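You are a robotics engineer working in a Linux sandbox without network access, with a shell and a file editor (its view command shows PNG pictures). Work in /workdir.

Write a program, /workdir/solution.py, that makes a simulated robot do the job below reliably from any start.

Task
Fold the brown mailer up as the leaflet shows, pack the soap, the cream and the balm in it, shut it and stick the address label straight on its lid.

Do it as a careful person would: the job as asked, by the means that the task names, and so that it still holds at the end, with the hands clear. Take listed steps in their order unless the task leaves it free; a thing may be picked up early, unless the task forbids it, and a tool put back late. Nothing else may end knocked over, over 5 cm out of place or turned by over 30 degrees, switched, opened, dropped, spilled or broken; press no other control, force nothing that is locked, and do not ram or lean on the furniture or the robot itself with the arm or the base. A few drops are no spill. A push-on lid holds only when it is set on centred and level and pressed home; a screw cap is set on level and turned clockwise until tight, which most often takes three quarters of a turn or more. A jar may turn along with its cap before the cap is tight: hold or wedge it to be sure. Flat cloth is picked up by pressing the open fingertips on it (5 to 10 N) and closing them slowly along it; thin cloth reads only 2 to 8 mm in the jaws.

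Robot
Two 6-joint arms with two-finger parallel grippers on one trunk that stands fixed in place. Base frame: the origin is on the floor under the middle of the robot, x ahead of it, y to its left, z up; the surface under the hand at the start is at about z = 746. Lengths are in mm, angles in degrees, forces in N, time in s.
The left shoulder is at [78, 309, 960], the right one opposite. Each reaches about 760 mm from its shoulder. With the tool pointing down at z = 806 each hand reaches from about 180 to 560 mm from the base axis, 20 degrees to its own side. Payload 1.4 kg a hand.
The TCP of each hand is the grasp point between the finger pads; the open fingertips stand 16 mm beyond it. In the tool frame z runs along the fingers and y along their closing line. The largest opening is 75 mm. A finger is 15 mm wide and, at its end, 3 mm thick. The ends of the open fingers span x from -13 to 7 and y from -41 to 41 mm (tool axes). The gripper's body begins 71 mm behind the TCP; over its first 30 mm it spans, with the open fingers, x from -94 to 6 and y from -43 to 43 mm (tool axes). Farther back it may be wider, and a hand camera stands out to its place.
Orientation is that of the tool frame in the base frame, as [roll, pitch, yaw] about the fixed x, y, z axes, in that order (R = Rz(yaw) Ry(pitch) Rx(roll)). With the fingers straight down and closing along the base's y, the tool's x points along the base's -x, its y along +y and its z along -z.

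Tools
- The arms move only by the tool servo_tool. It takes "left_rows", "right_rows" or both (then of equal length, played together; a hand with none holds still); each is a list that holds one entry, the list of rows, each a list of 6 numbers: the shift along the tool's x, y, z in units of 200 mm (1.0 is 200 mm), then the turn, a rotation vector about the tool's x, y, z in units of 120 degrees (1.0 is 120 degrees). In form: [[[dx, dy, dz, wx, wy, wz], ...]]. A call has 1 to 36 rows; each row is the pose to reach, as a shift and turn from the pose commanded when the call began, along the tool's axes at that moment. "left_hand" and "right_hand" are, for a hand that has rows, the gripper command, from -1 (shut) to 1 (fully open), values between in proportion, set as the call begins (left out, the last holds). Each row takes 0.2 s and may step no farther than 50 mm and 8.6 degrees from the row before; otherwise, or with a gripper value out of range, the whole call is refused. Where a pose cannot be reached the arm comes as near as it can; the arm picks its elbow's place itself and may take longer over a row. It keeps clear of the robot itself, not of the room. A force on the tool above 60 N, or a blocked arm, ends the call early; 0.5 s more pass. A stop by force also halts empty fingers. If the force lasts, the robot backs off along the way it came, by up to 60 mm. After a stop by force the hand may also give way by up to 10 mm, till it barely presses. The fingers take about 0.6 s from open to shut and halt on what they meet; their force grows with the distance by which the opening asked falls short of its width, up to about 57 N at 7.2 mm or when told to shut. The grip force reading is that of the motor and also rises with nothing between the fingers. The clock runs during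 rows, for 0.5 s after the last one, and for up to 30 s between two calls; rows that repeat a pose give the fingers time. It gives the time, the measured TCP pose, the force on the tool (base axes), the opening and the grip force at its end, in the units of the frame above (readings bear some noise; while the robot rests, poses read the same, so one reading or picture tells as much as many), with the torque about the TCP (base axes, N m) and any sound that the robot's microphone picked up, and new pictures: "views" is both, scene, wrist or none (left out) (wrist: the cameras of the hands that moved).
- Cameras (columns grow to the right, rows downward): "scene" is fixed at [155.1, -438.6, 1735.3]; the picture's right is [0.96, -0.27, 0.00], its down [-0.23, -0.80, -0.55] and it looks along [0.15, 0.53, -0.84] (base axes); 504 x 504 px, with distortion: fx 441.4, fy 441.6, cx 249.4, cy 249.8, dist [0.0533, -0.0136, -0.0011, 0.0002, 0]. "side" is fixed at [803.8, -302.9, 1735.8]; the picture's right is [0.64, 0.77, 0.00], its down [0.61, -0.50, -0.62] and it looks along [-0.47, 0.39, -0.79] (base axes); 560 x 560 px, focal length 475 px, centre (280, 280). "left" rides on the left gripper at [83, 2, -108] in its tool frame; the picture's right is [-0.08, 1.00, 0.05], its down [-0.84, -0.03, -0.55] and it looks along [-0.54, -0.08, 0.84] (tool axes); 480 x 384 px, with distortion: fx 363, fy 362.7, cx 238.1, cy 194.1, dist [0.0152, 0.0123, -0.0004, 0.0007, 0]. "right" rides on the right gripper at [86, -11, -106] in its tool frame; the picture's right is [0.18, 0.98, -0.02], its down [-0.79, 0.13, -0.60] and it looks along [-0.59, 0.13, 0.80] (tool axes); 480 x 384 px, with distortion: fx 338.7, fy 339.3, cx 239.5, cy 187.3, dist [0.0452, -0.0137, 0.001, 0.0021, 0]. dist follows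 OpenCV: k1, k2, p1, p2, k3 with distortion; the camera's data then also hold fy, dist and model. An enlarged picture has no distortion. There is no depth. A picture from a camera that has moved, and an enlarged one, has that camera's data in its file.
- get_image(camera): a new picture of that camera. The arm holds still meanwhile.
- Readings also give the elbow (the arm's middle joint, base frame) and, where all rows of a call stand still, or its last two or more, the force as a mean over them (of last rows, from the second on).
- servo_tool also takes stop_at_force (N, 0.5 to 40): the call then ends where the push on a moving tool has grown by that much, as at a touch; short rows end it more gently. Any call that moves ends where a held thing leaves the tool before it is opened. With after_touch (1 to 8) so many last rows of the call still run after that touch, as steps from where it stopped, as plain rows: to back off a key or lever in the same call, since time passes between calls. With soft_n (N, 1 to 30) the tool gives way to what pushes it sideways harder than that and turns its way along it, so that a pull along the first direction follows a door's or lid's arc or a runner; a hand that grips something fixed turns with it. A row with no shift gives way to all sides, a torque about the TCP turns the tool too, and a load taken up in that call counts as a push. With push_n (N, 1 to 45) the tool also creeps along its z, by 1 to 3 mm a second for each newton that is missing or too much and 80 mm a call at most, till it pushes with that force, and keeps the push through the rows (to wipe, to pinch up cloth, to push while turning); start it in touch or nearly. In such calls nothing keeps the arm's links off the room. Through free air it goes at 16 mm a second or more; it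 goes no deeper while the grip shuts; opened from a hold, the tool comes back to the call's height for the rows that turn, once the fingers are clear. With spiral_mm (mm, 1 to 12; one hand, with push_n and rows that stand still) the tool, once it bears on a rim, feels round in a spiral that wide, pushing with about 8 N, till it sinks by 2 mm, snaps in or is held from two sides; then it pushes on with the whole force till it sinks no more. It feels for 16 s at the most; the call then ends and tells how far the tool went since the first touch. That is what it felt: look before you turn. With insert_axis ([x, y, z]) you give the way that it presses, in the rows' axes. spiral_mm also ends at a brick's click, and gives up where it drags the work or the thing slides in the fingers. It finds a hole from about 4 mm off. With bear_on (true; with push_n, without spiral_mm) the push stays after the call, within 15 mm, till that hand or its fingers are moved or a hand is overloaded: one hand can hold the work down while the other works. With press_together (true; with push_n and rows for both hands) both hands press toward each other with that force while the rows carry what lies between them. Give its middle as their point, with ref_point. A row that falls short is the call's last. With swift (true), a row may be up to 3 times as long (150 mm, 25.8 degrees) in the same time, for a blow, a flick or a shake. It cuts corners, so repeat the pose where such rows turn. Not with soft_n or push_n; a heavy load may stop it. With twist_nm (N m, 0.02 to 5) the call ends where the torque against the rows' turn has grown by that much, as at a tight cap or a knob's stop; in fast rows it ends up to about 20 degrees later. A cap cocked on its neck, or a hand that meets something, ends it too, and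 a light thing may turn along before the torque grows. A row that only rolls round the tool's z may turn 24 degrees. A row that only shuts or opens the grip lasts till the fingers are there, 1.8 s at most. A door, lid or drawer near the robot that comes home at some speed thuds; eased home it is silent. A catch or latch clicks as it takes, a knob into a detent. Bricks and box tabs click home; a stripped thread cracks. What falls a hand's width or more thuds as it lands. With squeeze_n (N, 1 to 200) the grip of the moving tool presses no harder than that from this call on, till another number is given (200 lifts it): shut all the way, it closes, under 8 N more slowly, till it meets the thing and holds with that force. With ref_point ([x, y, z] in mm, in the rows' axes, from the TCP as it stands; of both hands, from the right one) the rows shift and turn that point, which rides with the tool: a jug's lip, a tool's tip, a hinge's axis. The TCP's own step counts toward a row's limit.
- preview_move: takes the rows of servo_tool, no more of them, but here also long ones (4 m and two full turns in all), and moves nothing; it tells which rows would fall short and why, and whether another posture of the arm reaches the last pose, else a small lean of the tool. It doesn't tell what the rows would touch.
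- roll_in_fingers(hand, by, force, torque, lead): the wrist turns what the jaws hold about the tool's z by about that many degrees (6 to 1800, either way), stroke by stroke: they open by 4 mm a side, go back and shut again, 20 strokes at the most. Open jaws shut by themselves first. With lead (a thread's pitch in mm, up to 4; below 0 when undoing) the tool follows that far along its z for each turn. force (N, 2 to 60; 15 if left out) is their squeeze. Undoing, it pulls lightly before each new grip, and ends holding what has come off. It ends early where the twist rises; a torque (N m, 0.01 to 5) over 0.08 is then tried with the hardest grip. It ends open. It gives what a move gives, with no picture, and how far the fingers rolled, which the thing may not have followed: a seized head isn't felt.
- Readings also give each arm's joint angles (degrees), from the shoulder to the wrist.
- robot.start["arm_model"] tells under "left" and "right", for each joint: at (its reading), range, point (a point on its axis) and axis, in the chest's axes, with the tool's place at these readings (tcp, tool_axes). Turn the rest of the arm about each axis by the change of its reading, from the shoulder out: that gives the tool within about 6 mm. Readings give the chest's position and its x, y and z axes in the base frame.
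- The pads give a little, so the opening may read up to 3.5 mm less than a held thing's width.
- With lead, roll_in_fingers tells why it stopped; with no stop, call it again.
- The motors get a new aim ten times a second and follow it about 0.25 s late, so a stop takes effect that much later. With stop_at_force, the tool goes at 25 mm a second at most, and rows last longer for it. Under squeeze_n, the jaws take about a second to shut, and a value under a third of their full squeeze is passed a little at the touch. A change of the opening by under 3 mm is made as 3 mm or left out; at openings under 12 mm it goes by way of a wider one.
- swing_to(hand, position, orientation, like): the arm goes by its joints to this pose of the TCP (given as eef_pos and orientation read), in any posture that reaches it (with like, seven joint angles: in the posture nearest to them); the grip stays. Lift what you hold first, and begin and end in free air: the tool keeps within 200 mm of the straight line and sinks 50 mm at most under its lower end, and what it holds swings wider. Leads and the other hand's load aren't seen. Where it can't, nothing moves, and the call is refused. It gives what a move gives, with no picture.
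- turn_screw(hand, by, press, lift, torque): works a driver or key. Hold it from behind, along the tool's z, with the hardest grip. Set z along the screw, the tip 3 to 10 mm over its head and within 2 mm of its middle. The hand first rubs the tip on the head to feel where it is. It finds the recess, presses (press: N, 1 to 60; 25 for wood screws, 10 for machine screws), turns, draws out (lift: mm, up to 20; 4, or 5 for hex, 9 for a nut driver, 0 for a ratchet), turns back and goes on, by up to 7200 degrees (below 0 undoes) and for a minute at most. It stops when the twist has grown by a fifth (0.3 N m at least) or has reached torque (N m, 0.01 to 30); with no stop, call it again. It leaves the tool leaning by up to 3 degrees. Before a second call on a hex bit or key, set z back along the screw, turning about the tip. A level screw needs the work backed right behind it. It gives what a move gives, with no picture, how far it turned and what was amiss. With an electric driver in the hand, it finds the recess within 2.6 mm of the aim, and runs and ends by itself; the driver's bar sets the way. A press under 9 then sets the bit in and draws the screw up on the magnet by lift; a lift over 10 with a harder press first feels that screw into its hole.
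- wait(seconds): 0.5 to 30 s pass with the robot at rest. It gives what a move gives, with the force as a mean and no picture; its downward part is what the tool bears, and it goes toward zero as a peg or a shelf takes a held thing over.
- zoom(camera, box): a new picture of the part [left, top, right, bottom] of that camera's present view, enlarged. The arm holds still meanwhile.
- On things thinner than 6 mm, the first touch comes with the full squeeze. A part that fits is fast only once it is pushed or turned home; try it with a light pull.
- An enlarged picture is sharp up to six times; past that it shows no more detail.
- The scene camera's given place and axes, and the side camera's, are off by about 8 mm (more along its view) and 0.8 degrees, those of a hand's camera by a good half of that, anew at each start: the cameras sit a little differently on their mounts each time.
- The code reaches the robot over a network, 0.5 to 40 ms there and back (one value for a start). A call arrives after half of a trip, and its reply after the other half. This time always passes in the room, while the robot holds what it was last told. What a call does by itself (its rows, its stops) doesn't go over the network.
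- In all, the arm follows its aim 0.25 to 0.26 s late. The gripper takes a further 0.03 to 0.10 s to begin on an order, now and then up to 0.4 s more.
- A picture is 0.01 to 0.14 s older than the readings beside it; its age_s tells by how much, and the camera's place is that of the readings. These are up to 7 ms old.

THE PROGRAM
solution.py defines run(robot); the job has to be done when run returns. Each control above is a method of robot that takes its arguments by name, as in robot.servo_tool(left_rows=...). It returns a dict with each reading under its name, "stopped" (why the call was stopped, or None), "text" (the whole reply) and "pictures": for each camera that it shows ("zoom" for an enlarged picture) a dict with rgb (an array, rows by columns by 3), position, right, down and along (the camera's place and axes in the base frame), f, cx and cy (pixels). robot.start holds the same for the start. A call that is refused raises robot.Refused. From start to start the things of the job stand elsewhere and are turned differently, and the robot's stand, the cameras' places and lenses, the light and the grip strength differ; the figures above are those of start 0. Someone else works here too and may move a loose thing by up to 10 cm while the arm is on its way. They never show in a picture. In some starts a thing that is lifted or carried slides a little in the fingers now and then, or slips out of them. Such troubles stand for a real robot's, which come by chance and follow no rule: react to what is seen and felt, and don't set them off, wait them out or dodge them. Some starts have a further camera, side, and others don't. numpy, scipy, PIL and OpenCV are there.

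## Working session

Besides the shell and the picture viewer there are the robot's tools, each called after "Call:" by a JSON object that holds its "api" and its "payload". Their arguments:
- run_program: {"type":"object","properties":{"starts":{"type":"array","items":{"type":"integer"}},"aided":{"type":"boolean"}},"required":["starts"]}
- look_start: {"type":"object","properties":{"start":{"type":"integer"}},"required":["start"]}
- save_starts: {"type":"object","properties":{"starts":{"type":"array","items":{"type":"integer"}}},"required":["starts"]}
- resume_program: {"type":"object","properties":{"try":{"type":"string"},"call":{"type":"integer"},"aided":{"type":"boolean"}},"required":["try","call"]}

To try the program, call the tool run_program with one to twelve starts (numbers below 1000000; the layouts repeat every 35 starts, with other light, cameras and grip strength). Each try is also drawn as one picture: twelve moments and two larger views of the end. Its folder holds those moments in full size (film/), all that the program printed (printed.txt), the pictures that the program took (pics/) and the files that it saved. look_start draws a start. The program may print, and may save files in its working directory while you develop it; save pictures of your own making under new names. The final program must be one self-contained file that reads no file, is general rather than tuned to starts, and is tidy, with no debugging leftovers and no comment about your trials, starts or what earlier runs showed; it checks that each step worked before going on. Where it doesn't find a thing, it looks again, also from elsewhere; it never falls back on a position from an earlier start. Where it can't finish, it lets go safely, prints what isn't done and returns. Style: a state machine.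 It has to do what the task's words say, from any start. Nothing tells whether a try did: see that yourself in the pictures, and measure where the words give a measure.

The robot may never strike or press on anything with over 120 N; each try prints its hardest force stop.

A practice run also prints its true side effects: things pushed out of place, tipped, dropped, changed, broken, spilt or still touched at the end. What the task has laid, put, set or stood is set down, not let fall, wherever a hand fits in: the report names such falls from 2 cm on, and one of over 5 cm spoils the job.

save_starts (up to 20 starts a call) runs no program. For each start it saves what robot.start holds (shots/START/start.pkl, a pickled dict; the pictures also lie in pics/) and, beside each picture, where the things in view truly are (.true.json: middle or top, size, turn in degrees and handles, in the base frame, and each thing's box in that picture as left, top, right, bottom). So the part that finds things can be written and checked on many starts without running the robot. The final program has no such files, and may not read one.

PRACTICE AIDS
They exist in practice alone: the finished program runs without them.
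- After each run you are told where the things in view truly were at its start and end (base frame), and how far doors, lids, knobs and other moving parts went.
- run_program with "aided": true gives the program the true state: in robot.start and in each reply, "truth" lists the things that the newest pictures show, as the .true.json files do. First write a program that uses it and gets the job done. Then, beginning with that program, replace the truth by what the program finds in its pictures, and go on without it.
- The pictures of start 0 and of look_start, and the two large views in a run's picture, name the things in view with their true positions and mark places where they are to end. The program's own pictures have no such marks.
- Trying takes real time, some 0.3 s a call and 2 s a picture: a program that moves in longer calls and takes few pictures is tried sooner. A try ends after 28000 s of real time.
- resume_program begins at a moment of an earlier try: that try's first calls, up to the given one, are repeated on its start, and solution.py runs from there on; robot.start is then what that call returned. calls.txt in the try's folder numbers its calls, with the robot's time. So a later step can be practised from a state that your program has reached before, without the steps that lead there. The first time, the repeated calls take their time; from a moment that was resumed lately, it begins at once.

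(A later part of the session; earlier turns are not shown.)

Call:
{"api": "run_program", "payload": {"starts": [31,105,106,108,113,115,117,120,127,133], "aided": true}}

```text
start 31: the program ran to its end; ended at 374 s after 228 calls; force stops 0; side effects: order front is still touched; order right front ear is still touched; order left side is still touched; picture: runs/066_start31/film.png
truly, at the start (base frame, mm): brown mailer middle [376.0, -38.0, 746.0], turned -91.0 degrees; soap middle [579.0, 367.0, 759.0], turned -118.0 degrees; brown mailer inside top [380.0, -38.0, 747.0], turned -91.0 degrees; cream middle [484.0, 358.0, 760.0], turned 49.0 degrees; balm middle [420.0, 368.0, 759.0], turned -140.0 degrees; address label middle [374.0, -398.0, 819.0], turned -81.0 degrees; label feeder middle [399.0, -394.0, 782.0], turned -81.0 degrees; teal t-shirt middle [297.0, -599.0, 781.0], its own corners (two of the hem, then the upper outer ends) [[291.0, -678.0, 746.0], [285.0, -605.0, 746.0], [393.0, -556.0, 745.0], [210.0, -647.0, 745.0]], the middle of its top edge [315.0, -516.0, 749.0], 19% lying open; brown mailer right inner wall middle [374.0, -237.0, 746.0], turned to 0.0 degrees (shut 90.0, open 0.0); brown mailer right wall top middle [374.0, -203.0, 746.0], turned to 0.0 degrees (shut 90.0, open 0.0); washcloth middle [508.0, -575.0, 766.0], its own corners [[493.0, -622.0, 747.0], [571.0, -539.0, 747.0], [474.0, -552.0, 784.0], [410.0, -638.0, 747.0]], 28% lying open; brown mailer right front ear middle [288.0, -157.0, 746.0], turned to -0.0 degrees (shut 90.0, open 0.0); brown mailer right outer wall middle [375.0, -168.0, 746.0], turned to -0.0 degrees (shut 90.0, open 0.0); order board middle [484.0, 379.0, 747.0], turned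 -88.0 degrees; brown mailer right back ear middle [462.0, -159.0, 746.0], turned to 0.0 degrees (shut 90.0, open 0.0); left drawer of the table middle [431.0, 290.0, 649.0], slid to 0.0 (shut 0.0, open 310.0)
truly, at the end (base frame, mm): brown mailer middle [398.0, -53.0, 746.0], turned -85.0 degrees; soap middle [579.0, 367.0, 759.0], turned -118.0 degrees; brown mailer inside top [402.0, -53.0, 747.0], turned -85.0 degrees; cream middle [484.0, 358.0, 760.0], turned 49.0 degrees; balm middle [420.0, 368.0, 759.0], turned -140.0 degrees; address label middle [374.0, -398.0, 819.0], turned -81.0 degrees; brown mailer left outer wall middle [389.0, 44.0, 778.0], turned to 90.6 degrees (shut 90.0, open 0.0); brown mailer front wall middle [341.0, -59.0, 777.0], turned to 89.7 degrees (shut 90.0, open 0.0); brown mailer left back ear middle [422.0, 42.0, 777.0], turned to 96.1 degrees (shut 90.0, open 0.0); brown mailer left front ear middle [358.0, 35.0, 776.0], turned to 96.9 degrees (shut 90.0, open 0.0); brown mailer left wall top middle [389.0, 41.0, 811.0], turned to 44.0 degrees (shut 90.0, open 0.0); brown mailer right front ear middle [350.0, -178.0, 776.0], turned to -6.9 degrees (shut 90.0, open 0.0); brown mailer left inner wall middle [391.0, 17.0, 835.0], turned to 1.0 degrees (shut 90.0, open 0.0); brown mailer right outer wall middle [410.0, -183.0, 746.0], turned to 0.5 degrees (shut 90.0, open 0.0); brown mailer left lid wing middle [449.0, 62.0, 864.0], turned to 1.3 degrees (shut 90.0, open 0.0); brown mailer back wall middle [456.0, -48.0, 777.0], turned to 87.1 degrees (shut 90.0, open 0.0)
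truly, parts that move: brown mailer right inner wall turns from 90 (shut) to 0 (open) degrees: 0 at the start, -0.2 to 0 on the way, -0.2 at the end; brown mailer right wall top turns from 90 (shut) to 0 (open) degrees: 0 at the start, 0 to 2 on the way, 1.2 at the end; brown mailer right front ear turns from 90 (shut) to 0 (open) degrees: -0 at the start, -26.9 to 0.9 on the way, -6.9 at the end; brown mailer right outer wall turns from 90 (shut) to 0 (open) degrees: -0 at the start, -0 to 8.8 on the way, 0.5 at the end; brown mailer right back ear turns from 90 (shut) to 0 (open) degrees: 0 at the start, -40.3 to 0 on the way, -20.2 at the end; left drawer of the table slides from 0 (shut) to 310 (open) mm: 0 at the start, 0 to 0 on the way, 0 at the end; brown mailer left inner wall turns from 90 (shut) to 0 (open) degrees: 0 at the start, -6.2 to 17.3 on the way, 1 at the end; right drawer of the table slides from 0 (shut) to 310 (open) mm: 0 at the start, 0 to 0 on the way, 0 at the end
roll left: the tabs of the left wall did not click home

start 105: the program ran to its end; ended at 158 s after 123 calls; force stops 0; side effects: none; picture: runs/066_start105/film.png
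truly, at the start (base frame, mm): brown mailer middle [387.0, 97.0, 747.0], turned -80.0 degrees; soap middle [457.0, 540.0, 761.0], turned -94.0 degrees; brown mailer inside top [391.0, 98.0, 748.0], turned -80.0 degrees; cream middle [343.0, 519.0, 761.0], turned -121.0 degrees; balm middle [268.0, 531.0, 761.0], turned -90.0 degrees; address label middle [344.0, -276.0, 821.0], turned -88.0 degrees; label feeder middle [370.0, -275.0, 783.0], turned -88.0 degrees; teal t-shirt middle [353.0, -516.0, 782.0], its own corners (two of the hem, then the upper outer ends) [[357.0, -595.0, 747.0], [341.0, -522.0, 747.0], [442.0, -460.0, 747.0], [274.0, -575.0, 747.0]], the middle of its top edge [360.0, -431.0, 750.0], 19% lying open; brown mailer left inner wall middle [351.0, 293.0, 747.0], turned to 0.0 degrees (shut 90.0, open 0.0); brown mailer left wall top middle [357.0, 260.0, 747.0], turned to 0.0 degrees (shut 90.0, open 0.0); brown mailer left front ear middle [280.0, 200.0, 747.0], turned to -0.0 degrees (shut 90.0, open 0.0); brown mailer left outer wall middle [364.0, 225.0, 747.0], turned to -0.0 degrees (shut 90.0, open 0.0); order board middle [351.0, 542.0, 749.0], turned -92.0 degrees; brown mailer left back ear middle [451.0, 231.0, 747.0], turned to 0.0 degrees (shut 90.0, open 0.0); left drawer of the table middle [328.0, 381.0, 651.0], slid to 40.7 (shut 0.0, open 310.0); washcloth middle [559.0, -463.0, 767.0], its own corners [[551.0, -512.0, 748.0], [616.0, -420.0, 748.0], [523.0, -445.0, 785.0], [470.0, -539.0, 748.0]], 28% lying open
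truly, at the end (base frame, mm): brown mailer middle [394.0, 73.0, 747.0], turned -74.0 degrees; soap middle [457.0, 540.0, 761.0], turned -94.0 degrees; brown mailer inside top [398.0, 74.0, 749.0], turned -74.0 degrees; cream middle [343.0, 519.0, 761.0], turned -121.0 degrees; balm middle [268.0, 531.0, 761.0], turned -90.0 degrees; address label middle [344.0, -276.0, 821.0], turned -88.0 degrees; brown mailer left back ear middle [445.0, 212.0, 747.0], turned to 0.0 degrees (shut 90.0, open 0.0); brown mailer left outer wall middle [359.0, 198.0, 747.0], turned to -0.0 degrees (shut 90.0, open 0.0); brown mailer left wall top middle [350.0, 232.0, 747.0], turned to 0.1 degrees (shut 90.0, open 0.0); brown mailer left inner wall middle [341.0, 265.0, 747.0], turned to 0.0 degrees (shut 90.0, open 0.0); brown mailer back wall middle [479.0, 97.0, 747.0], turned to -0.0 degrees (shut 90.0, open 0.0); brown mailer left front ear middle [278.0, 165.0, 747.0], turned to 0.0 degrees (shut 90.0, open 0.0); brown mailer left lid wing middle [533.0, 226.0, 747.0], turned to 0.0 degrees (shut 90.0, open 0.0); brown mailer front wall middle [309.0, 49.0, 747.0], turned to 0.0 degrees (shut 90.0, open 0.0); brown mailer lid middle [562.0, 120.0, 747.0], turned to 0.0 degrees (shut 90.0, open 0.0); brown mailer right back ear middle [510.0, -19.0, 747.0], turned to 0.0 degrees (shut 90.0, open 0.0)
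truly, parts that move: brown mailer left inner wall turns from 90 (shut) to 0 (open) degrees: 0 at the start, 0 to 0 on the way, 0 at the end; brown mailer left wall top turns from 90 (shut) to 0 (open) degrees: 0 at the start, 0 to 0.1 on the way, 0.1 at the end; brown mailer left front ear turns from 90 (shut) to 0 (open) degrees: -0 at the start, -0 to -0 on the way, 0 at the end; brown mailer left outer wall turns from 90 (shut) to 0 (open) degrees: -0 at the start, -0 to -0 on the way, -0 at the end; brown mailer left back ear turns from 90 (shut) to 0 (open) degrees: 0 at the start, 0 to 0 on the way, 0 at the end; left drawer of the table slides from 0 (shut) to 310 (open) mm: 40.7 at the start, 40.7 to 40.7 on the way, 40.7 at the end; brown mailer right front ear turns from 90 (shut) to 0 (open) degrees: -0 at the start, -0 to -0 on the way, 0 at the end; brown mailer right outer wall turns from 90 (shut) to 0 (open) degrees: -0 at the start, -0 to -0 on the way, -0 at the end
align: the blank does not slide to its place

start 106: the program ran to its end; ended at 148 s after 117 calls; force stops 0; side effects: order is still touched; picture: runs/066_start106/film.png
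truly, at the start (base frame, mm): brown mailer middle [385.0, 10.0, 761.0], turned -110.0 degrees; soap middle [546.0, 473.0, 775.0], turned 94.0 degrees; brown mailer inside top [389.0, 9.0, 763.0], turned -110.0 degrees; cream middle [470.0, 420.0, 776.0], turned 135.0 degrees; balm middle [429.0, 330.0, 774.0], turned -53.0 degrees; address label middle [335.0, -360.0, 835.0], turned -123.0 degrees; label feeder middle [356.0, -374.0, 797.0], turned -123.0 degrees; brown mailer left front ear middle [344.0, 152.0, 761.0], turned to -0.0 degrees (shut 90.0, open 0.0); teal t-shirt middle [269.0, -564.0, 797.0], its own corners (two of the hem, then the upper outer ends) [[259.0, -643.0, 761.0], [257.0, -569.0, 761.0], [367.0, -526.0, 761.0], [181.0, -607.0, 761.0]], the middle of its top edge [292.0, -482.0, 765.0], 19% lying open; brown mailer left inner wall middle [453.0, 198.0, 761.0], turned to 0.0 degrees (shut 90.0, open 0.0); brown mailer left wall top middle [441.0, 165.0, 761.0], turned to 0.0 degrees (shut 90.0, open 0.0); brown mailer left outer wall middle [429.0, 133.0, 761.0], turned to -0.0 degrees (shut 90.0, open 0.0); brown mailer front wall middle [303.0, 40.0, 761.0], turned to 0.0 degrees (shut 90.0, open 0.0); washcloth middle [481.0, -551.0, 781.0], its own corners [[464.0, -597.0, 763.0], [546.0, -518.0, 763.0], [449.0, -526.0, 799.0], [380.0, -609.0, 763.0]], 28% lying open; brown mailer right inner wall middle [318.0, -177.0, 761.0], turned to 0.0 degrees (shut 90.0, open 0.0); order board middle [483.0, 401.0, 763.0], turned -32.0 degrees
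truly, at the end (base frame, mm): brown mailer middle [376.0, 68.0, 761.0], turned -71.0 degrees; soap middle [549.0, 478.0, 775.0], turned 92.0 degrees; brown mailer inside top [380.0, 69.0, 763.0], turned -71.0 degrees; cream middle [471.0, 428.0, 776.0], turned 133.0 degrees; balm middle [427.0, 339.0, 774.0], turned -55.0 degrees; address label middle [335.0, -360.0, 835.0], turned -123.0 degrees; brown mailer left inner wall middle [312.0, 256.0, 763.0], turned to 1.2 degrees (shut 90.0, open 0.0); brown mailer left wall top middle [323.0, 224.0, 762.0], turned to 1.1 degrees (shut 90.0, open 0.0); brown mailer right outer wall middle [418.0, -56.0, 761.0], turned to 0.0 degrees (shut 90.0, open 0.0); brown mailer left outer wall middle [334.0, 191.0, 761.0], turned to 0.1 degrees (shut 90.0, open 0.0); brown mailer front wall middle [293.0, 39.0, 761.0], turned to 0.0 degrees (shut 90.0, open 0.0); brown mailer back wall middle [459.0, 96.0, 761.0], turned to 0.0 degrees (shut 90.0, open 0.0); brown mailer right front ear middle [333.0, -74.0, 761.0], turned to 0.0 degrees (shut 90.0, open 0.0); brown mailer right back ear middle [497.0, -18.0, 761.0], turned to 0.1 degrees (shut 90.0, open 0.0); brown mailer right wall top middle [429.0, -89.0, 761.0], turned to 0.2 degrees (shut 90.0, open 0.0); brown mailer left front ear middle [255.0, 153.0, 761.0], turned to 0.0 degrees (shut 90.0, open 0.0)
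truly, parts that move: brown mailer left front ear turns from 90 (shut) to 0 (open) degrees: -0 at the start, -0 to -0 on the way, 0 at the end; brown mailer left inner wall turns from 90 (shut) to 0 (open) degrees: 0 at the start, 0 to 1.7 on the way, 1.2 at the end; brown mailer left wall top turns from 90 (shut) to 0 (open) degrees: 0 at the start, 0 to 2 on the way, 1.1 at the end; brown mailer left outer wall turns from 90 (shut) to 0 (open) degrees: -0 at the start, -0 to 3.5 on the way, 0.1 at the end; brown mailer front wall turns from 90 (shut) to 0 (open) degrees: 0 at the start, 0 to 0 on the way, 0 at the end; brown mailer right inner wall turns from 90 (shut) to 0 (open) degrees: 0 at the start, 0 to 0 on the way, 0 at the end; left drawer of the table slides from 0 (shut) to 310 (open) mm: 42.9 at the start, 42.9 to 42.9 on the way, 42.9 at the end; brown mailer right wall top turns from 90 (shut) to 0 (open) degrees: 0 at the start, 0 to 0.2 on the way, 0.2 at the end
tip: a move of the left hand ended early

start 108: the program ran to its end; ended at 234 s after 156 calls; force stops 0; side effects: order is still touched; order left inner is still touched; picture: runs/066_start108/film.png
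truly, at the start (base frame, mm): brown mailer middle [370.0, 119.0, 749.0], turned -74.0 degrees; soap middle [392.0, 554.0, 762.0], turned -123.0 degrees; brown mailer inside top [374.0, 120.0, 750.0], turned -74.0 degrees; cream middle [493.0, 547.0, 762.0], turned 41.0 degrees; balm middle [569.0, 532.0, 762.0], turned -106.0 degrees; address label middle [410.0, -227.0, 823.0], turned -120.0 degrees; brown mailer right front ear middle [319.0, -21.0, 749.0], turned to -0.0 degrees (shut 90.0, open 0.0); brown mailer front wall middle [285.0, 95.0, 749.0], turned to 0.0 degrees (shut 90.0, open 0.0); brown mailer right outer wall middle [405.0, -6.0, 749.0], turned to -0.0 degrees (shut 90.0, open 0.0); brown mailer right wall top middle [415.0, -40.0, 749.0], turned to 0.0 degrees (shut 90.0, open 0.0); brown mailer right inner wall middle [424.0, -73.0, 749.0], turned to 0.0 degrees (shut 90.0, open 0.0); brown mailer right back ear middle [486.0, 27.0, 749.0], turned to 0.0 degrees (shut 90.0, open 0.0); brown mailer left front ear middle [254.0, 210.0, 749.0], turned to -0.0 degrees (shut 90.0, open 0.0); brown mailer back wall middle [455.0, 143.0, 749.0], turned to -0.0 degrees (shut 90.0, open 0.0); label feeder middle [432.0, -240.0, 785.0], turned -120.0 degrees; brown mailer left outer wall middle [334.0, 244.0, 749.0], turned to -0.0 degrees (shut 90.0, open 0.0)
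truly, at the end (base frame, mm): brown mailer middle [434.0, 71.0, 749.0], turned -72.0 degrees; soap middle [392.0, 554.0, 762.0], turned -123.0 degrees; brown mailer inside top [438.0, 72.0, 750.0], turned -72.0 degrees; cream middle [493.0, 547.0, 762.0], turned 41.0 degrees; balm middle [569.0, 532.0, 762.0], turned -106.0 degrees; address label middle [410.0, -227.0, 823.0], turned -120.0 degrees; brown mailer left inner wall middle [379.0, 234.0, 797.0], turned to 54.0 degrees (shut 90.0, open 0.0); brown mailer left wall top middle [382.0, 226.0, 765.0], turned to 12.3 degrees (shut 90.0, open 0.0); brown mailer left outer wall middle [393.0, 194.0, 756.0], turned to 13.0 degrees (shut 90.0, open 0.0); brown mailer right outer wall middle [475.0, -52.0, 749.0], turned to 0.6 degrees (shut 90.0, open 0.0); brown mailer front wall middle [353.0, 44.0, 761.0], turned to 22.1 degrees (shut 90.0, open 0.0); brown mailer left back ear middle [478.0, 212.0, 754.0], turned to 0.8 degrees (shut 90.0, open 0.0); brown mailer back wall middle [517.0, 99.0, 754.0], turned to 9.1 degrees (shut 90.0, open 0.0); brown mailer right front ear middle [392.0, -69.0, 760.0], turned to 0.3 degrees (shut 90.0, open 0.0); brown mailer right back ear middle [554.0, -15.0, 754.0], turned to 0.0 degrees (shut 90.0, open 0.0); brown mailer right wall top middle [486.0, -85.0, 750.0], turned to 0.2 degrees (shut 90.0, open 0.0)
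truly, parts that move: brown mailer right front ear turns from 90 (shut) to 0 (open) degrees: -0 at the start, -0 to 0.3 on the way, 0.3 at the end; brown mailer front wall turns from 90 (shut) to 0 (open) degrees: 0 at the start, 0 to 53.3 on the way, 22.1 at the end; brown mailer right outer wall turns from 90 (shut) to 0 (open) degrees: -0 at the start, -0 to 2.4 on the way, 0.6 at the end; brown mailer right wall top turns from 90 (shut) to 0 (open) degrees: 0 at the start, 0 to 0.2 on the way, 0.2 at the end; brown mailer right inner wall turns from 90 (shut) to 0 (open) degrees: 0 at the start, 0 to 0 on the way, 0 at the end; brown mailer right back ear turns from 90 (shut) to 0 (open) degrees: 0 at the start, 0 to 0 on the way, 0 at the end; brown mailer left front ear turns from 90 (shut) to 0 (open) degrees: -0 at the start, -1.5 to -0 on the way, -0 at the end; brown mailer back wall turns from 90 (shut) to 0 (open) degrees: -0 at the start, -0.4 to 9.1 on the way, 9.1 at the end
tip: the right hand has no room to hold the mailer

start 113: the program ran to its end; ended at 164 s after 127 calls; force stops 0; side effects: none; picture: runs/066_start113/film.png
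truly, at the start (base frame, mm): brown mailer middle [409.0, -53.0, 744.0], turned -147.0 degrees; soap middle [398.0, 415.0, 758.0], turned -61.0 degrees; brown mailer inside top [411.0, -56.0, 745.0], turned -147.0 degrees; cream middle [438.0, 340.0, 756.0], turned 11.0 degrees; balm middle [492.0, 249.0, 757.0], turned 167.0 degrees; address label middle [341.0, -453.0, 817.0], turned -77.0 degrees; brown mailer right outer wall middle [300.0, -123.0, 744.0], turned to -0.0 degrees (shut 90.0, open 0.0); brown mailer right wall top middle [270.0, -142.0, 744.0], turned to 0.0 degrees (shut 90.0, open 0.0); brown mailer right front ear middle [261.0, -45.0, 744.0], turned to -0.0 degrees (shut 90.0, open 0.0); brown mailer right back ear middle [355.0, -191.0, 744.0], turned to 0.0 degrees (shut 90.0, open 0.0); brown mailer right inner wall middle [242.0, -160.0, 744.0], turned to 0.0 degrees (shut 90.0, open 0.0); brown mailer front wall middle [362.0, 21.0, 744.0], turned to 0.0 degrees (shut 90.0, open 0.0); brown mailer back wall middle [457.0, -127.0, 744.0], turned to -0.0 degrees (shut 90.0, open 0.0); order board middle [455.0, 339.0, 745.0], turned 25.0 degrees; brown mailer right lid wing middle [411.0, -260.0, 744.0], turned to 0.0 degrees (shut 90.0, open 0.0); brown mailer left front ear middle [463.0, 85.0, 744.0], turned to -0.0 degrees (shut 90.0, open 0.0)
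truly, at the end (base frame, mm): brown mailer middle [400.0, -87.0, 744.0], turned -91.0 degrees; soap middle [398.0, 415.0, 758.0], turned -61.0 degrees; brown mailer inside top [404.0, -87.0, 745.0], turned -91.0 degrees; cream middle [438.0, 340.0, 756.0], turned 11.0 degrees; balm middle [492.0, 249.0, 757.0], turned 167.0 degrees; address label middle [341.0, -453.0, 817.0], turned -77.0 degrees; brown mailer left outer wall middle [403.0, 43.0, 744.0], turned to 0.0 degrees (shut 90.0, open 0.0); brown mailer left wall top middle [403.0, 77.0, 744.0], turned to 0.1 degrees (shut 90.0, open 0.0); brown mailer left inner wall middle [404.0, 112.0, 744.0], turned to 0.0 degrees (shut 90.0, open 0.0); brown mailer left back ear middle [489.0, 31.0, 744.0], turned to 0.0 degrees (shut 90.0, open 0.0); brown mailer left front ear middle [316.0, 35.0, 744.0], turned to 0.0 degrees (shut 90.0, open 0.0); brown mailer back wall middle [488.0, -89.0, 744.0], turned to -0.0 degrees (shut 90.0, open 0.0); brown mailer front wall middle [312.0, -85.0, 744.0], turned to 0.0 degrees (shut 90.0, open 0.0); brown mailer left lid wing middle [577.0, 19.0, 744.0], turned to 0.0 degrees (shut 90.0, open 0.0); left drawer of the table middle [379.0, 209.0, 647.0], slid to 49.8 (shut 0.0, open 310.0); brown mailer lid middle [574.0, -91.0, 744.0], turned to 0.0 degrees (shut 90.0, open 0.0)
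truly, parts that move: brown mailer right outer wall turns from 90 (shut) to 0 (open) degrees: -0 at the start, -0 to -0 on the way, 0 at the end; brown mailer right wall top turns from 90 (shut) to 0 (open) degrees: 0 at the start, 0 to 0 on the way, 0 at the end; brown mailer right front ear turns from 90 (shut) to 0 (open) degrees: -0 at the start, -0 to -0 on the way, 0 at the end; brown mailer right back ear turns from 90 (shut) to 0 (open) degrees: 0 at the start, 0 to 0 on the way, 0 at the end; brown mailer right inner wall turns from 90 (shut) to 0 (open) degrees: 0 at the start, 0 to 0 on the way, 0 at the end; brown mailer front wall turns from 90 (shut) to 0 (open) degrees: 0 at the start, 0 to 0 on the way, 0 at the end; brown mailer back wall turns from 90 (shut) to 0 (open) degrees: -0 at the start, -0 to -0 on the way, -0 at the end; brown mailer right lid wing turns from 90 (shut) to 0 (open) degrees: 0 at the start, 0 to 0 on the way, 0 at the end
align: the blank does not slide to its place

start 115: the program ran to its end; ended at 388 s after 216 calls; force stops 0; side effects: none; picture: runs/066_start115/film.png
truly, at the start (base frame, mm): brown mailer middle [422.0, -1.0, 751.0], turned -112.0 degrees; soap middle [493.0, 435.0, 766.0], turned 11.0 degrees; brown mailer inside top [425.0, -3.0, 753.0], turned -112.0 degrees; cream middle [423.0, 391.0, 766.0], turned 89.0 degrees; balm middle [370.0, 365.0, 765.0], turned 113.0 degrees; address label middle [482.0, -319.0, 825.0], turned -103.0 degrees; label feeder middle [507.0, -325.0, 787.0], turned -103.0 degrees; teal t-shirt middle [446.0, -582.0, 787.0], its own corners (two of the hem, then the upper outer ends) [[451.0, -661.0, 752.0], [435.0, -589.0, 751.0], [535.0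, -526.0, 751.0], [367.0, -641.0, 751.0]], the middle of its top edge [453.0, -497.0, 755.0], 19% lying open; brown mailer right inner wall middle [348.0, -186.0, 751.0], turned to 0.0 degrees (shut 90.0, open 0.0); brown mailer left front ear middle [386.0, 142.0, 751.0], turned to -0.0 degrees (shut 90.0, open 0.0); brown mailer right wall top middle [360.0, -154.0, 751.0], turned to 0.0 degrees (shut 90.0, open 0.0); order board middle [419.0, 405.0, 753.0], turned -60.0 degrees; brown mailer right outer wall middle [373.0, -122.0, 751.0], turned to -0.0 degrees (shut 90.0, open 0.0); brown mailer left inner wall middle [496.0, 184.0, 751.0], turned to 0.0 degrees (shut 90.0, open 0.0); brown mailer left wall top middle [483.0, 152.0, 751.0], turned to 0.0 degrees (shut 90.0, open 0.0); brown mailer left outer wall middle [470.0, 120.0, 751.0], turned to -0.0 degrees (shut 90.0, open 0.0)
truly, at the end (base frame, mm): brown mailer middle [428.0, 8.0, 752.0], turned -91.0 degrees; soap middle [493.0, 435.0, 766.0], turned 11.0 degrees; brown mailer inside top [432.0, 8.0, 753.0], turned -91.0 degrees; cream middle [423.0, 391.0, 766.0], turned 89.0 degrees; balm middle [370.0, 365.0, 765.0], turned 113.0 degrees; address label middle [482.0, -328.0, 825.0], turned -101.0 degrees; order board middle [419.0, 405.0, 753.0], turned -60.0 degrees; teal t-shirt middle [446.0, -582.0, 787.0], its own corners (two of the hem, then the upper outer ends) [[451.0, -661.0, 752.0], [435.0, -589.0, 751.0], [535.0, -526.0, 751.0], [367.0, -641.0, 751.0]], the middle of its top edge [453.0, -497.0, 755.0], 19% lying open; label feeder middle [507.0, -333.0, 787.0], turned -101.0 degrees; brown mailer left inner wall middle [431.0, 203.0, 767.0], turned to 29.4 degrees (shut 90.0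, open 0.0); brown mailer left front ear middle [347.0, 129.0, 767.0], turned to -1.5 degrees (shut 90.0, open 0.0); brown mailer right inner wall middle [425.0, -191.0, 752.0], turned to -0.3 degrees (shut 90.0, open 0.0); brown mailer left wall top middle [431.0, 173.0, 752.0], turned to 0.6 degrees (shut 90.0, open 0.0); brown mailer right front ear middle [344.0, -111.0, 768.0], turned to 1.3 degrees (shut 90.0, open 0.0); brown mailer left lid wing middle [472.0, 115.0, 868.0], turned to 29.0 degrees (shut 90.0, open 0.0); brown mailer right wall top middle [425.0, -157.0, 752.0], turned to 0.2 degrees (shut 90.0, open 0.0)
truly, parts that move: brown mailer right inner wall turns from 90 (shut) to 0 (open) degrees: 0 at the start, -0.6 to 0 on the way, -0.3 at the end; brown mailer left front ear turns from 90 (shut) to 0 (open) degrees: -0 at the start, -5.3 to -0 on the way, -1.5 at the end; brown mailer right wall top turns from 90 (shut) to 0 (open) degrees: 0 at the start, 0 to 0.7 on the way, 0.2 at the end; brown mailer right outer wall turns from 90 (shut) to 0 (open) degrees: -0 at the start, -0.1 to 3 on the way, -0 at the end; brown mailer left inner wall turns from 90 (shut) to 0 (open) degrees: 0 at the start, 0 to 55.8 on the way, 29.4 at the end; brown mailer left wall top turns from 90 (shut) to 0 (open) degrees: 0 at the start, -0.3 to 14.7 on the way, 0.6 at the end; brown mailer left outer wall turns from 90 (shut) to 0 (open) degrees: -0 at the start, -8.3 to 13.8 on the way, 0 at the end; brown mailer right front ear turns from 90 (shut) to 0 (open) degrees: -0 at the start, -0 to 1.4 on the way, 1.3 at the end
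Not done: the step 'ear left front' and all that follows it.

start 117: the program ran to its end; ended at 190 s after 129 calls; force stops 1, the hardest at 64 N; side effects: order label is still touched; order left dust is still touched; picture: runs/066_start117/film.png
truly, at the start (base frame, mm): brown mailer middle [456.0, -34.0, 748.0], turned -69.0 degrees; soap middle [529.0, 409.0, 762.0], turned 45.0 degrees; brown mailer inside top [459.0, -32.0, 749.0], turned -69.0 degrees; cream middle [531.0, 306.0, 761.0], turned 13.0 degrees; balm middle [562.0, 228.0, 762.0], turned 23.0 degrees; address label middle [506.0, -427.0, 822.0], turned -80.0 degrees; brown mailer front wall middle [374.0, -65.0, 748.0], turned to 0.0 degrees (shut 90.0, open 0.0); brown mailer right front ear middle [417.0, -176.0, 748.0], turned to -0.0 degrees (shut 90.0, open 0.0); brown mailer left front ear middle [332.0, 48.0, 748.0], turned to -0.0 degrees (shut 90.0, open 0.0); brown mailer right outer wall middle [501.0, -155.0, 748.0], turned to -0.0 degrees (shut 90.0, open 0.0); brown mailer right wall top middle [514.0, -188.0, 748.0], turned to 0.0 degrees (shut 90.0, open 0.0); brown mailer left outer wall middle [410.0, 88.0, 748.0], turned to -0.0 degrees (shut 90.0, open 0.0); brown mailer right inner wall middle [526.0, -220.0, 748.0], turned to 0.0 degrees (shut 90.0, open 0.0); brown mailer back wall middle [538.0, -3.0, 748.0], turned to -0.0 degrees (shut 90.0, open 0.0); brown mailer left wall top middle [397.0, 121.0, 748.0], turned to 0.0 degrees (shut 90.0, open 0.0); brown mailer right back ear middle [579.0, -115.0, 748.0], turned to 0.0 degrees (shut 90.0, open 0.0)
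truly, at the end (base frame, mm): brown mailer middle [432.0, -102.0, 748.0], turned -83.0 degrees; soap middle [529.0, 409.0, 762.0], turned 45.0 degrees; brown mailer inside top [436.0, -101.0, 749.0], turned -83.0 degrees; cream middle [531.0, 306.0, 761.0], turned 13.0 degrees; balm middle [562.0, 228.0, 762.0], turned 23.0 degrees; address label middle [506.0, -427.0, 822.0], turned -80.0 degrees; brown mailer left lid wing middle [551.0, 24.0, 837.0], turned to 1.5 degrees (shut 90.0, open 0.0); brown mailer right inner wall middle [456.0, -299.0, 749.0], turned to 0.0 degrees (shut 90.0, open 0.0); brown mailer right wall top middle [452.0, -265.0, 748.0], turned to 0.1 degrees (shut 90.0, open 0.0); brown mailer left back ear middle [493.0, 27.0, 770.0], turned to 0.1 degrees (shut 90.0, open 0.0); brown mailer right outer wall middle [447.0, -231.0, 748.0], turned to 0.3 degrees (shut 90.0, open 0.0); brown mailer lid middle [565.0, -86.0, 837.0], turned to 1.0 degrees (shut 90.0, open 0.0); brown mailer right front ear middle [364.0, -231.0, 762.0], turned to 0.7 degrees (shut 90.0, open 0.0); brown mailer right back ear middle [522.0, -212.0, 770.0], turned to 0.0 degrees (shut 90.0, open 0.0); brown mailer back wall middle [509.0, -92.0, 772.0], turned to 48.4 degrees (shut 90.0, open 0.0); brown mailer tuck flap middle [618.0, -79.0, 900.0], turned to 0.0 degrees (shut 90.0, open 0.0)
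truly, parts that move: brown mailer front wall turns from 90 (shut) to 0 (open) degrees: 0 at the start, 0 to 63 on the way, 26.9 at the end; brown mailer right front ear turns from 90 (shut) to 0 (open) degrees: -0 at the start, -0 to 0.7 on the way, 0.7 at the end; brown mailer left front ear turns from 90 (shut) to 0 (open) degrees: -0 at the start, -3.5 to -0 on the way, -0 at the end; brown mailer right outer wall turns from 90 (shut) to 0 (open) degrees: -0 at the start, -0 to 3 on the way, 0.3 at the end; brown mailer right wall top turns from 90 (shut) to 0 (open) degrees: 0 at the start, 0 to 0.1 on the way, 0.1 at the end; brown mailer left outer wall turns from 90 (shut) to 0 (open) degrees: -0 at the start, -0 to 7.2 on the way, 0.4 at the end; brown mailer right inner wall turns from 90 (shut) to 0 (open) degrees: 0 at the start, 0 to 0 on the way, 0 at the end; brown mailer back wall turns from 90 (shut) to 0 (open) degrees: -0 at the start, -0.3 to 92.3 on the way, 48.4 at the end
back: a move of the right hand ended early

start 120: the program ran to its end; ended at 163 s after 123 calls; force stops 0; side effects: none; picture: runs/066_start120/film.png
truly, at the start (base frame, mm): brown mailer middle [475.0, 45.0, 758.0], turned -72.0 degrees; soap middle [484.0, 372.0, 772.0], turned 83.0 degrees; brown mailer inside top [479.0, 46.0, 759.0], turned -72.0 degrees; cream middle [557.0, 443.0, 771.0], turned -29.0 degrees; balm middle [610.0, 507.0, 771.0], turned -12.0 degrees; address label middle [454.0, -439.0, 832.0], turned -91.0 degrees; label feeder middle [480.0, -440.0, 794.0], turned -91.0 degrees; teal t-shirt middle [383.0, -631.0, 793.0], its own corners (two of the hem, then the upper outer ends) [[377.0, -710.0, 758.0],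 [371.0, -637.0, 758.0], [480.0, -589.0, 757.0], [297.0, -679.0, 757.0]], the middle of its top edge [402.0, -549.0, 761.0], 19% lying open; right drawer of the table middle [480.0, -341.0, 661.0], slid to 0.0 (shut 0.0, open 310.0); brown mailer right front ear middle [429.0, -96.0, 758.0], turned to -0.0 degrees (shut 90.0, open 0.0); brown mailer left inner wall middle [415.0, 235.0, 758.0], turned to 0.0 degrees (shut 90.0, open 0.0); washcloth middle [595.0, -608.0, 778.0], its own corners [[580.0, -655.0, 759.0], [658.0, -572.0, 759.0], [561.0, -585.0, 796.0], [497.0, -671.0, 759.0]], 28% lying open; brown mailer right inner wall middle [536.0, -145.0, 758.0], turned to 0.0 degrees (shut 90.0, open 0.0); order board middle [565.0, 428.0, 759.0], turned 136.0 degrees; brown mailer right wall top middle [526.0, -112.0, 758.0], turned to 0.0 degrees (shut 90.0, open 0.0); brown mailer left wall top middle [425.0, 202.0, 758.0], turned to 0.0 degrees (shut 90.0, open 0.0)
truly, at the end (base frame, mm): brown mailer middle [462.0, -35.0, 758.0], turned -80.0 degrees; soap middle [484.0, 372.0, 772.0], turned 83.0 degrees; brown mailer inside top [466.0, -35.0, 759.0], turned -80.0 degrees; cream middle [557.0, 443.0, 771.0], turned -29.0 degrees; balm middle [610.0, 507.0, 771.0], turned -12.0 degrees; address label middle [454.0, -439.0, 832.0], turned -91.0 degrees; brown mailer left outer wall middle [438.0, 93.0, 758.0], turned to -0.0 degrees (shut 90.0, open 0.0); brown mailer left back ear middle [526.0, 98.0, 758.0], turned to 0.0 degrees (shut 90.0, open 0.0); brown mailer left wall top middle [432.0, 127.0, 758.0], turned to 0.2 degrees (shut 90.0, open 0.0); brown mailer left front ear middle [355.0, 67.0, 758.0], turned to 0.0 degrees (shut 90.0, open 0.0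); brown mailer left inner wall middle [426.0, 161.0, 758.0], turned to 0.0 degrees (shut 90.0, open 0.0); brown mailer back wall middle [548.0, -20.0, 758.0], turned to -0.0 degrees (shut 90.0, open 0.0); brown mailer front wall middle [375.0, -51.0, 758.0], turned to 0.0 degrees (shut 90.0, open 0.0); brown mailer left lid wing middle [614.0, 104.0, 758.0], turned to 0.0 degrees (shut 90.0, open 0.0); brown mailer lid middle [633.0, -4.0, 758.0], turned to 0.0 degrees (shut 90.0, open 0.0); brown mailer right outer wall middle [485.0, -163.0, 758.0], turned to -0.0 degrees (shut 90.0, open 0.0)
truly, parts that move: right drawer of the table slides from 0 (shut) to 310 (open) mm: 0 at the start, 0 to 0 on the way, 0 at the end; brown mailer right front ear turns from 90 (shut) to 0 (open) degrees: -0 at the start, -0 to -0 on the way, 0 at the end; brown mailer left inner wall turns from 90 (shut) to 0 (open) degrees: 0 at the start, 0 to 0 on the way, 0 at the end; brown mailer right inner wall turns from 90 (shut) to 0 (open) degrees: 0 at the start, 0 to 0.2 on the way, 0.2 at the end; brown mailer right wall top turns from 90 (shut) to 0 (open) degrees: 0 at the start, -0.2 to 0.2 on the way, 0.2 at the end; brown mailer left wall top turns from 90 (shut) to 0 (open) degrees: 0 at the start, 0 to 0.2 on the way, 0.2 at the end; brown mailer left front ear turns from 90 (shut) to 0 (open) degrees: -0 at the start, -0 to -0 on the way, 0 at the end; brown mailer left outer wall turns from 90 (shut) to 0 (open) degrees: -0 at the start, -0 to -0 on the way, -0 at the end
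align: the blank does not slide to its place

start 127: the program ran to its end; ended at 164 s after 127 calls; force stops 0; side effects: none; picture: runs/066_start127/film.png
truly, at the start (base frame, mm): brown mailer middle [307.0, 145.0, 753.0], turned -85.0 degrees; soap middle [463.0, 547.0, 767.0], turned -66.0 degrees; brown mailer inside top [311.0, 145.0, 755.0], turned -85.0 degrees; cream middle [391.0, 556.0, 766.0], turned -60.0 degrees; balm middle [290.0, 540.0, 766.0], turned 140.0 degrees; address label middle [404.0, -263.0, 827.0], turned -83.0 degrees; brown mailer right front ear middle [230.0, 18.0, 753.0], turned to -0.0 degrees (shut 90.0, open 0.0); brown mailer right outer wall middle [317.0, 15.0, 753.0], turned to -0.0 degrees (shut 90.0, open 0.0); brown mailer right wall top middle [320.0, -19.0, 753.0], turned to 0.0 degrees (shut 90.0, open 0.0); brown mailer front wall middle [219.0, 138.0, 753.0], turned to -0.0 degrees (shut 90.0, open 0.0); brown mailer right inner wall middle [323.0, -54.0, 753.0], turned to 0.0 degrees (shut 90.0, open 0.0); brown mailer right back ear middle [403.0, 32.0, 753.0], turned to 0.0 degrees (shut 90.0, open 0.0); brown mailer back wall middle [395.0, 152.0, 753.0], turned to -0.0 degrees (shut 90.0, open 0.0); order board middle [376.0, 549.0, 755.0], turned -98.0 degrees; brown mailer left front ear middle [211.0, 258.0, 753.0], turned to -0.0 degrees (shut 90.0, open 0.0); brown mailer right lid wing middle [490.0, 49.0, 753.0], turned to 0.0 degrees (shut 90.0, open 0.0)
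truly, at the end (base frame, mm): brown mailer middle [380.0, 76.0, 753.0], turned -73.0 degrees; soap middle [463.0, 547.0, 767.0], turned -66.0 degrees; brown mailer inside top [384.0, 77.0, 755.0], turned -73.0 degrees; cream middle [391.0, 556.0, 766.0], turned -60.0 degrees; balm middle [290.0, 540.0, 766.0], turned 140.0 degrees; address label middle [404.0, -263.0, 827.0], turned -83.0 degrees; brown mailer left back ear middle [427.0, 216.0, 753.0], turned to 0.0 degrees (shut 90.0, open 0.0); brown mailer left outer wall middle [342.0, 200.0, 753.0], turned to 0.0 degrees (shut 90.0, open 0.0); brown mailer left wall top middle [331.0, 233.0, 753.0], turned to 0.1 degrees (shut 90.0, open 0.0); brown mailer left inner wall middle [321.0, 266.0, 753.0], turned to 0.0 degrees (shut 90.0, open 0.0); brown mailer back wall middle [465.0, 102.0, 753.0], turned to -0.0 degrees (shut 90.0, open 0.0); brown mailer left lid wing middle [514.0, 233.0, 753.0], turned to 0.0 degrees (shut 90.0, open 0.0); brown mailer left front ear middle [262.0, 165.0, 753.0], turned to 0.0 degrees (shut 90.0, open 0.0); brown mailer lid middle [547.0, 128.0, 753.0], turned to 0.0 degrees (shut 90.0, open 0.0); brown mailer front wall middle [297.0, 50.0, 753.0], turned to 0.0 degrees (shut 90.0, open 0.0); brown mailer tuck flap middle [626.0, 152.0, 753.0], turned to 0.0 degrees (shut 90.0, open 0.0)
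truly, parts that move: brown mailer right front ear turns from 90 (shut) to 0 (open) degrees: -0 at the start, -0 to -0 on the way, 0 at the end; brown mailer right outer wall turns from 90 (shut) to 0 (open) degrees: -0 at the start, -0 to -0 on the way, 0 at the end; brown mailer right wall top turns from 90 (shut) to 0 (open) degrees: 0 at the start, 0 to 0.4 on the way, 0.4 at the end; brown mailer front wall turns from 90 (shut) to 0 (open) degrees: -0 at the start, -0 to -0 on the way, 0 at the end; brown mailer right inner wall turns from 90 (shut) to 0 (open) degrees: 0 at the start, 0 to 0.1 on the way, 0.1 at the end; brown mailer right back ear turns from 90 (shut) to 0 (open) degrees: 0 at the start, 0 to 0 on the way, 0 at the end; brown mailer back wall turns from 90 (shut) to 0 (open) degrees: -0 at the start, -0 to -0 on the way, -0 at the end; brown mailer left front ear turns from 90 (shut) to 0 (open) degrees: -0 at the start, -0 to -0 on the way, 0 at the end
align: the blank does not slide to its place

start 133: the program ran to its end; ended at 185 s after 134 calls; force stops 0; side effects: none; picture: runs/066_start133/film.png
truly, at the start (base frame, mm): brown mailer middle [464.0, 63.0, 748.0], turned -107.0 degrees; soap middle [465.0, 480.0, 761.0], turned -60.0 degrees; brown mailer inside top [468.0, 62.0, 749.0], turned -107.0 degrees; cream middle [482.0, 564.0, 761.0], turned 116.0 degrees; balm middle [537.0, 580.0, 760.0], turned 93.0 degrees; address label middle [467.0, -269.0, 821.0], turned -47.0 degrees; teal t-shirt middle [431.0, -494.0, 783.0], its own corners (two of the hem, then the upper outer ends) [[434.0, -573.0, 748.0], [419.0, -500.0, 747.0], [522.0, -440.0, 747.0], [351.0, -551.0, 747.0]], the middle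 of its top edge [440.0, -409.0, 751.0], 19% lying open; label feeder middle [486.0, -252.0, 784.0], turned -47.0 degrees; brown mailer right inner wall middle [405.0, -127.0, 748.0], turned to 0.0 degrees (shut 90.0, open 0.0); brown mailer right wall top middle [415.0, -95.0, 748.0], turned to 0.0 degrees (shut 90.0, open 0.0); right drawer of the table middle [461.0, -195.0, 651.0], slid to 32.1 (shut 0.0, open 310.0); washcloth middle [638.0, -445.0, 768.0], its own corners [[629.0, -493.0, 749.0], [696.0, -402.0, 749.0], [602.0, -426.0, 785.0], [548.0, -519.0, 749.0]], 28% lying open; order board middle [500.0, 546.0, 749.0], turned 143.0 degrees; brown mailer right outer wall middle [425.0, -61.0, 748.0], turned to -0.0 degrees (shut 90.0, open 0.0); brown mailer right front ear middle [346.0, -26.0, 748.0], turned to -0.0 degrees (shut 90.0, open 0.0); brown mailer right back ear middle [511.0, -77.0, 748.0], turned to 0.0 degrees (shut 90.0, open 0.0)
truly, at the end (base frame, mm): brown mailer middle [462.0, 70.0, 748.0], turned -103.0 degrees; soap middle [465.0, 480.0, 761.0], turned -60.0 degrees; brown mailer inside top [466.0, 69.0, 749.0], turned -103.0 degrees; cream middle [482.0, 564.0, 761.0], turned 116.0 degrees; balm middle [537.0, 580.0, 760.0], turned 93.0 degrees; address label middle [467.0, -269.0, 821.0], turned -47.0 degrees; brown mailer left front ear middle [405.0, 207.0, 748.0], turned to -0.0 degrees (shut 90.0, open 0.0); brown mailer left outer wall middle [492.0, 196.0, 748.0], turned to 0.0 degrees (shut 90.0, open 0.0); brown mailer left wall top middle [500.0, 230.0, 748.0], turned to 0.3 degrees (shut 90.0, open 0.0); brown mailer left inner wall middle [508.0, 263.0, 748.0], turned to 0.0 degrees (shut 90.0, open 0.0); brown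 mailer front wall middle [376.0, 90.0, 748.0], turned to -0.0 degrees (shut 90.0, open 0.0); brown mailer left back ear middle [574.0, 166.0, 748.0], turned to 0.0 degrees (shut 90.0, open 0.0); brown mailer back wall middle [548.0, 49.0, 748.0], turned to -0.0 degrees (shut 90.0, open 0.0); left drawer of the table middle [463.0, 405.0, 651.0], slid to 0.0 (shut 0.0, open 310.0); brown mailer right front ear middle [350.0, -27.0, 748.0], turned to 0.0 degrees (shut 90.0, open 0.0); brown mailer left lid wing middle [657.0, 136.0, 748.0], turned to 0.0 degrees (shut 90.0, open 0.0)
truly, parts that move: brown mailer right inner wall turns from 90 (shut) to 0 (open) degrees: 0 at the start, 0 to 0 on the way, 0 at the end; brown mailer right wall top turns from 90 (shut) to 0 (open) degrees: 0 at the start, 0 to 0.2 on the way, 0.2 at the end; right drawer of the table slides from 0 (shut) to 310 (open) mm: 32.1 at the start, 32.1 to 32.1 on the way, 32.1 at the end; brown mailer right outer wall turns from 90 (shut) to 0 (open) degrees: -0 at the start, -0 to -0 on the way, 0 at the end; brown mailer right front ear turns from 90 (shut) to 0 (open) degrees: -0 at the start, -0 to -0 on the way, 0 at the end; brown mailer right back ear turns from 90 (shut) to 0 (open) degrees: 0 at the start, 0 to 0 on the way, 0 at the end; brown mailer left front ear turns from 90 (shut) to 0 (open) degrees: -0 at the start, -0 to -0 on the way, -0 at the end; left drawer of the table slides from 0 (shut) to 310 (open) mm: 0 at the start, 0 to 0 on the way, 0 at the end
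align: the blank does not slide to its place
```

```bash
cd /workdir
cat > tools/nr <<'E'
#!/bin/sh
# nr RUN START [from-regex] [to-regex] [width]: notes of one run
cd /workdir; sed -n "/${3:-.}/,/${4:-ZZZ}/p" runs/$1_start$2/notes.txt | grep -v "] sight\|] search\|] calibrated\|] blank" | sed 's/TRUE //; s/  */ /g; s/ [0-9]*s\]/]/; s/\[ /[/g; s/ \]/]/g' | cut -c1-${5:-170}
E
chmod +x tools/nr; tools/nr 066 133 "CHECKPOINT align" "ZZZ" | head -26; echo; tools/nr 066 105 "CHECKPOINT align" | head -14
```

```text
[64] == CHECKPOINT align box[464, 63, 748] yaw-17 tilt0
[64] folding place [33.7 440. 95. 24.]
[69] look [0. -0. -0.] 
[69] slide left 90/20/180 0.00
[71] slide right -90/20/180 0.10
[74] slide [-1.6 1.9 0.] l at [3. 138.3 3.1] err [14.4 -6.7 -0.5] F [1.6 -4.1 6.] w 0.00 
[74] slide [1.4 2.3 0.] r at [0.8 -123.7 0.6] err [-8.3 -19.5 -3.] F [-4.2 -6.8 12.7] w 0.00 
[75] slide [-2.7 2.7 0.] l at [-26.8 152.6 2.9] err [12.6 -2.9 -0.8] F [6.2 -2.4 6.6] w 0.00 box[464, 64, 748] yaw-17 tilt0
[75] slide [2.7 2.7 0.] r at [7.6 -107.2 0.6] err [-8.8 -19. -3.1] F [-11.5 -6.9 11.6] w 0.00 
[76] slide [-2.7 2.7 0.] l at [-55.3 153.7 2.9] err [9.9 4.9 -0.8] F [5.1 -0.6 7.2] w 0.00 box[463, 64, 748] yaw-17 tilt0
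[76] slide [2.7 2.7 0.] r at [16.4 -96.1 1.1] err [-8.4 -11.7 -2.5] F [-12. -5.5 10.8] w 0.00 
[77] slide [-2.7 2.4 0.] l at [-72.2 151.3 2.3] err [13.4 10.1 -1.3] F [9.3 1.2 8.7] w 0.00 box[463, 65, 748] yaw-16 tilt0
[77] slide [2.7 2.7 0.] r at [23.7 -90.5 1.5] err [-13. -13.7 -2.2] F [-7.5 -5.1 8.6] w 0.00 
[78] slide [-2.7 1.3 0.] l at [-83.6 149.4 2.5] err [19.1 17.5 -1.1] F [7.4 1.3 7.7] w 0.00 
[78] slide [2.7 2.7 0.] r at [22.2 -91.8 2.7] err [-27.3 -25.3 -0.9] F [-13.5 -7.1 11.6] w 0.00 
[79] slide [-2.7 0.5 0.] l at [-84.1 149. 2.4] err [18.6 17.1 -1.2] F [7.1 2.8 8.3] w 0.00 
[79] slide [2.7 2.7 0.] r at [22.3 -91.7 3.1] err [-27.2 -25.2 -0.6] F [-7.8 -5.5 11.9] w 0.00 
[86] look [25. -33. -40.] box[464, 65, 748] yaw-16 tilt0
[86] slide left 90/20/180 0.00
[88] slide right -90/20/180 0.04
[91] slide [-1.3 1.8 0.] l at [6.5 137.2 2.9] err [12.4 -8.7 -0.7] F [5.3 -3.5 5.6] w 0.00 
[91] slide [1.5 2.2 0.] r at [1.5 -122.6 0.3] err [-10. -19.1 -3.3] F [-6.8 -6.5 10.9] w 0.00 
[92] slide [-2.7 2.7 0.] l at [-18.8 152.8 2.7] err [13.4 -4. -1.] F [7.6 -2.1 7.5] w 0.00 box[463, 66, 748] yaw-16 tilt0
[92] slide [2.7 2.7 0.] r at [9.4 -109. 0.7] err [-10.5 -21.1 -3.] F [-7.2 -4.8 11.7] w 0.00 
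[93] slide [-2.7 2.7 0.] l at [-48.1 155.2 2.6] err [12.8 5.9 -1.] F [7.6 -0.4 7.9] w 0.00 box[463, 67, 748] yaw-16 tilt0
[93] slide [2.7 2.7 0.] r at [15.1 -97.3 1.2] err [-9.5 -11.7 -2.4] F [-8.7 -6.1 9.9] w 0.00 

[66] == CHECKPOINT align box[387, 97, 747] yaw10 tilt0
[66] folding place [20.8 400. 65. 21.5]
[71] look [0. 0. -0.] 
[71] slide left 90/20/180 0.00
[73] slide right -90/20/180 0.00
[76] slide [-0. -0.2 0.] l at [35.9 100.1 2.6] err [-0.6 2.9 -1.1] F [1.5 1.6 4.2] w 0.00 box[388, 94, 747] yaw11 tilt0
[76] slide [0.7 -1. 0.] r at [-13.5 -140.6 1.8] err [-6.7 8.5 -1.8] F [-2.3 2.1 7.1] w 0.00 
[77] slide [-0.1 -1.2 0.] l at [30.9 88.1 2.4] err [0.4 6.9 -1.2] F [2. 4.4 7.1] w 0.00 box[389, 89, 747] yaw12 tilt0
[77] slide [1.1 -1.8 0.] r at [-0.5 -162.2 1.7] err [-5.8 5.4 -1.9] F [-5.5 2. 7.5] w 0.00 
[78] slide [-0.1 -1.1 0.] l at [29.1 83.5 2.5] err [-1.4 2.3 -1.1] F [1.1 2.5 4.4] w 0.00 
[78] slide [1.4 -2.5 0.] r at [0.6 -163.5 1.8] err [-4.7 4.1 -1.9] F [-2.2 3.1 7.5] w 0.00 
[85] look [-14.4 34.7 -8.5] 
[85] slide left 90/20/180 0.00
[87] slide right -90/20/180 0.00
```

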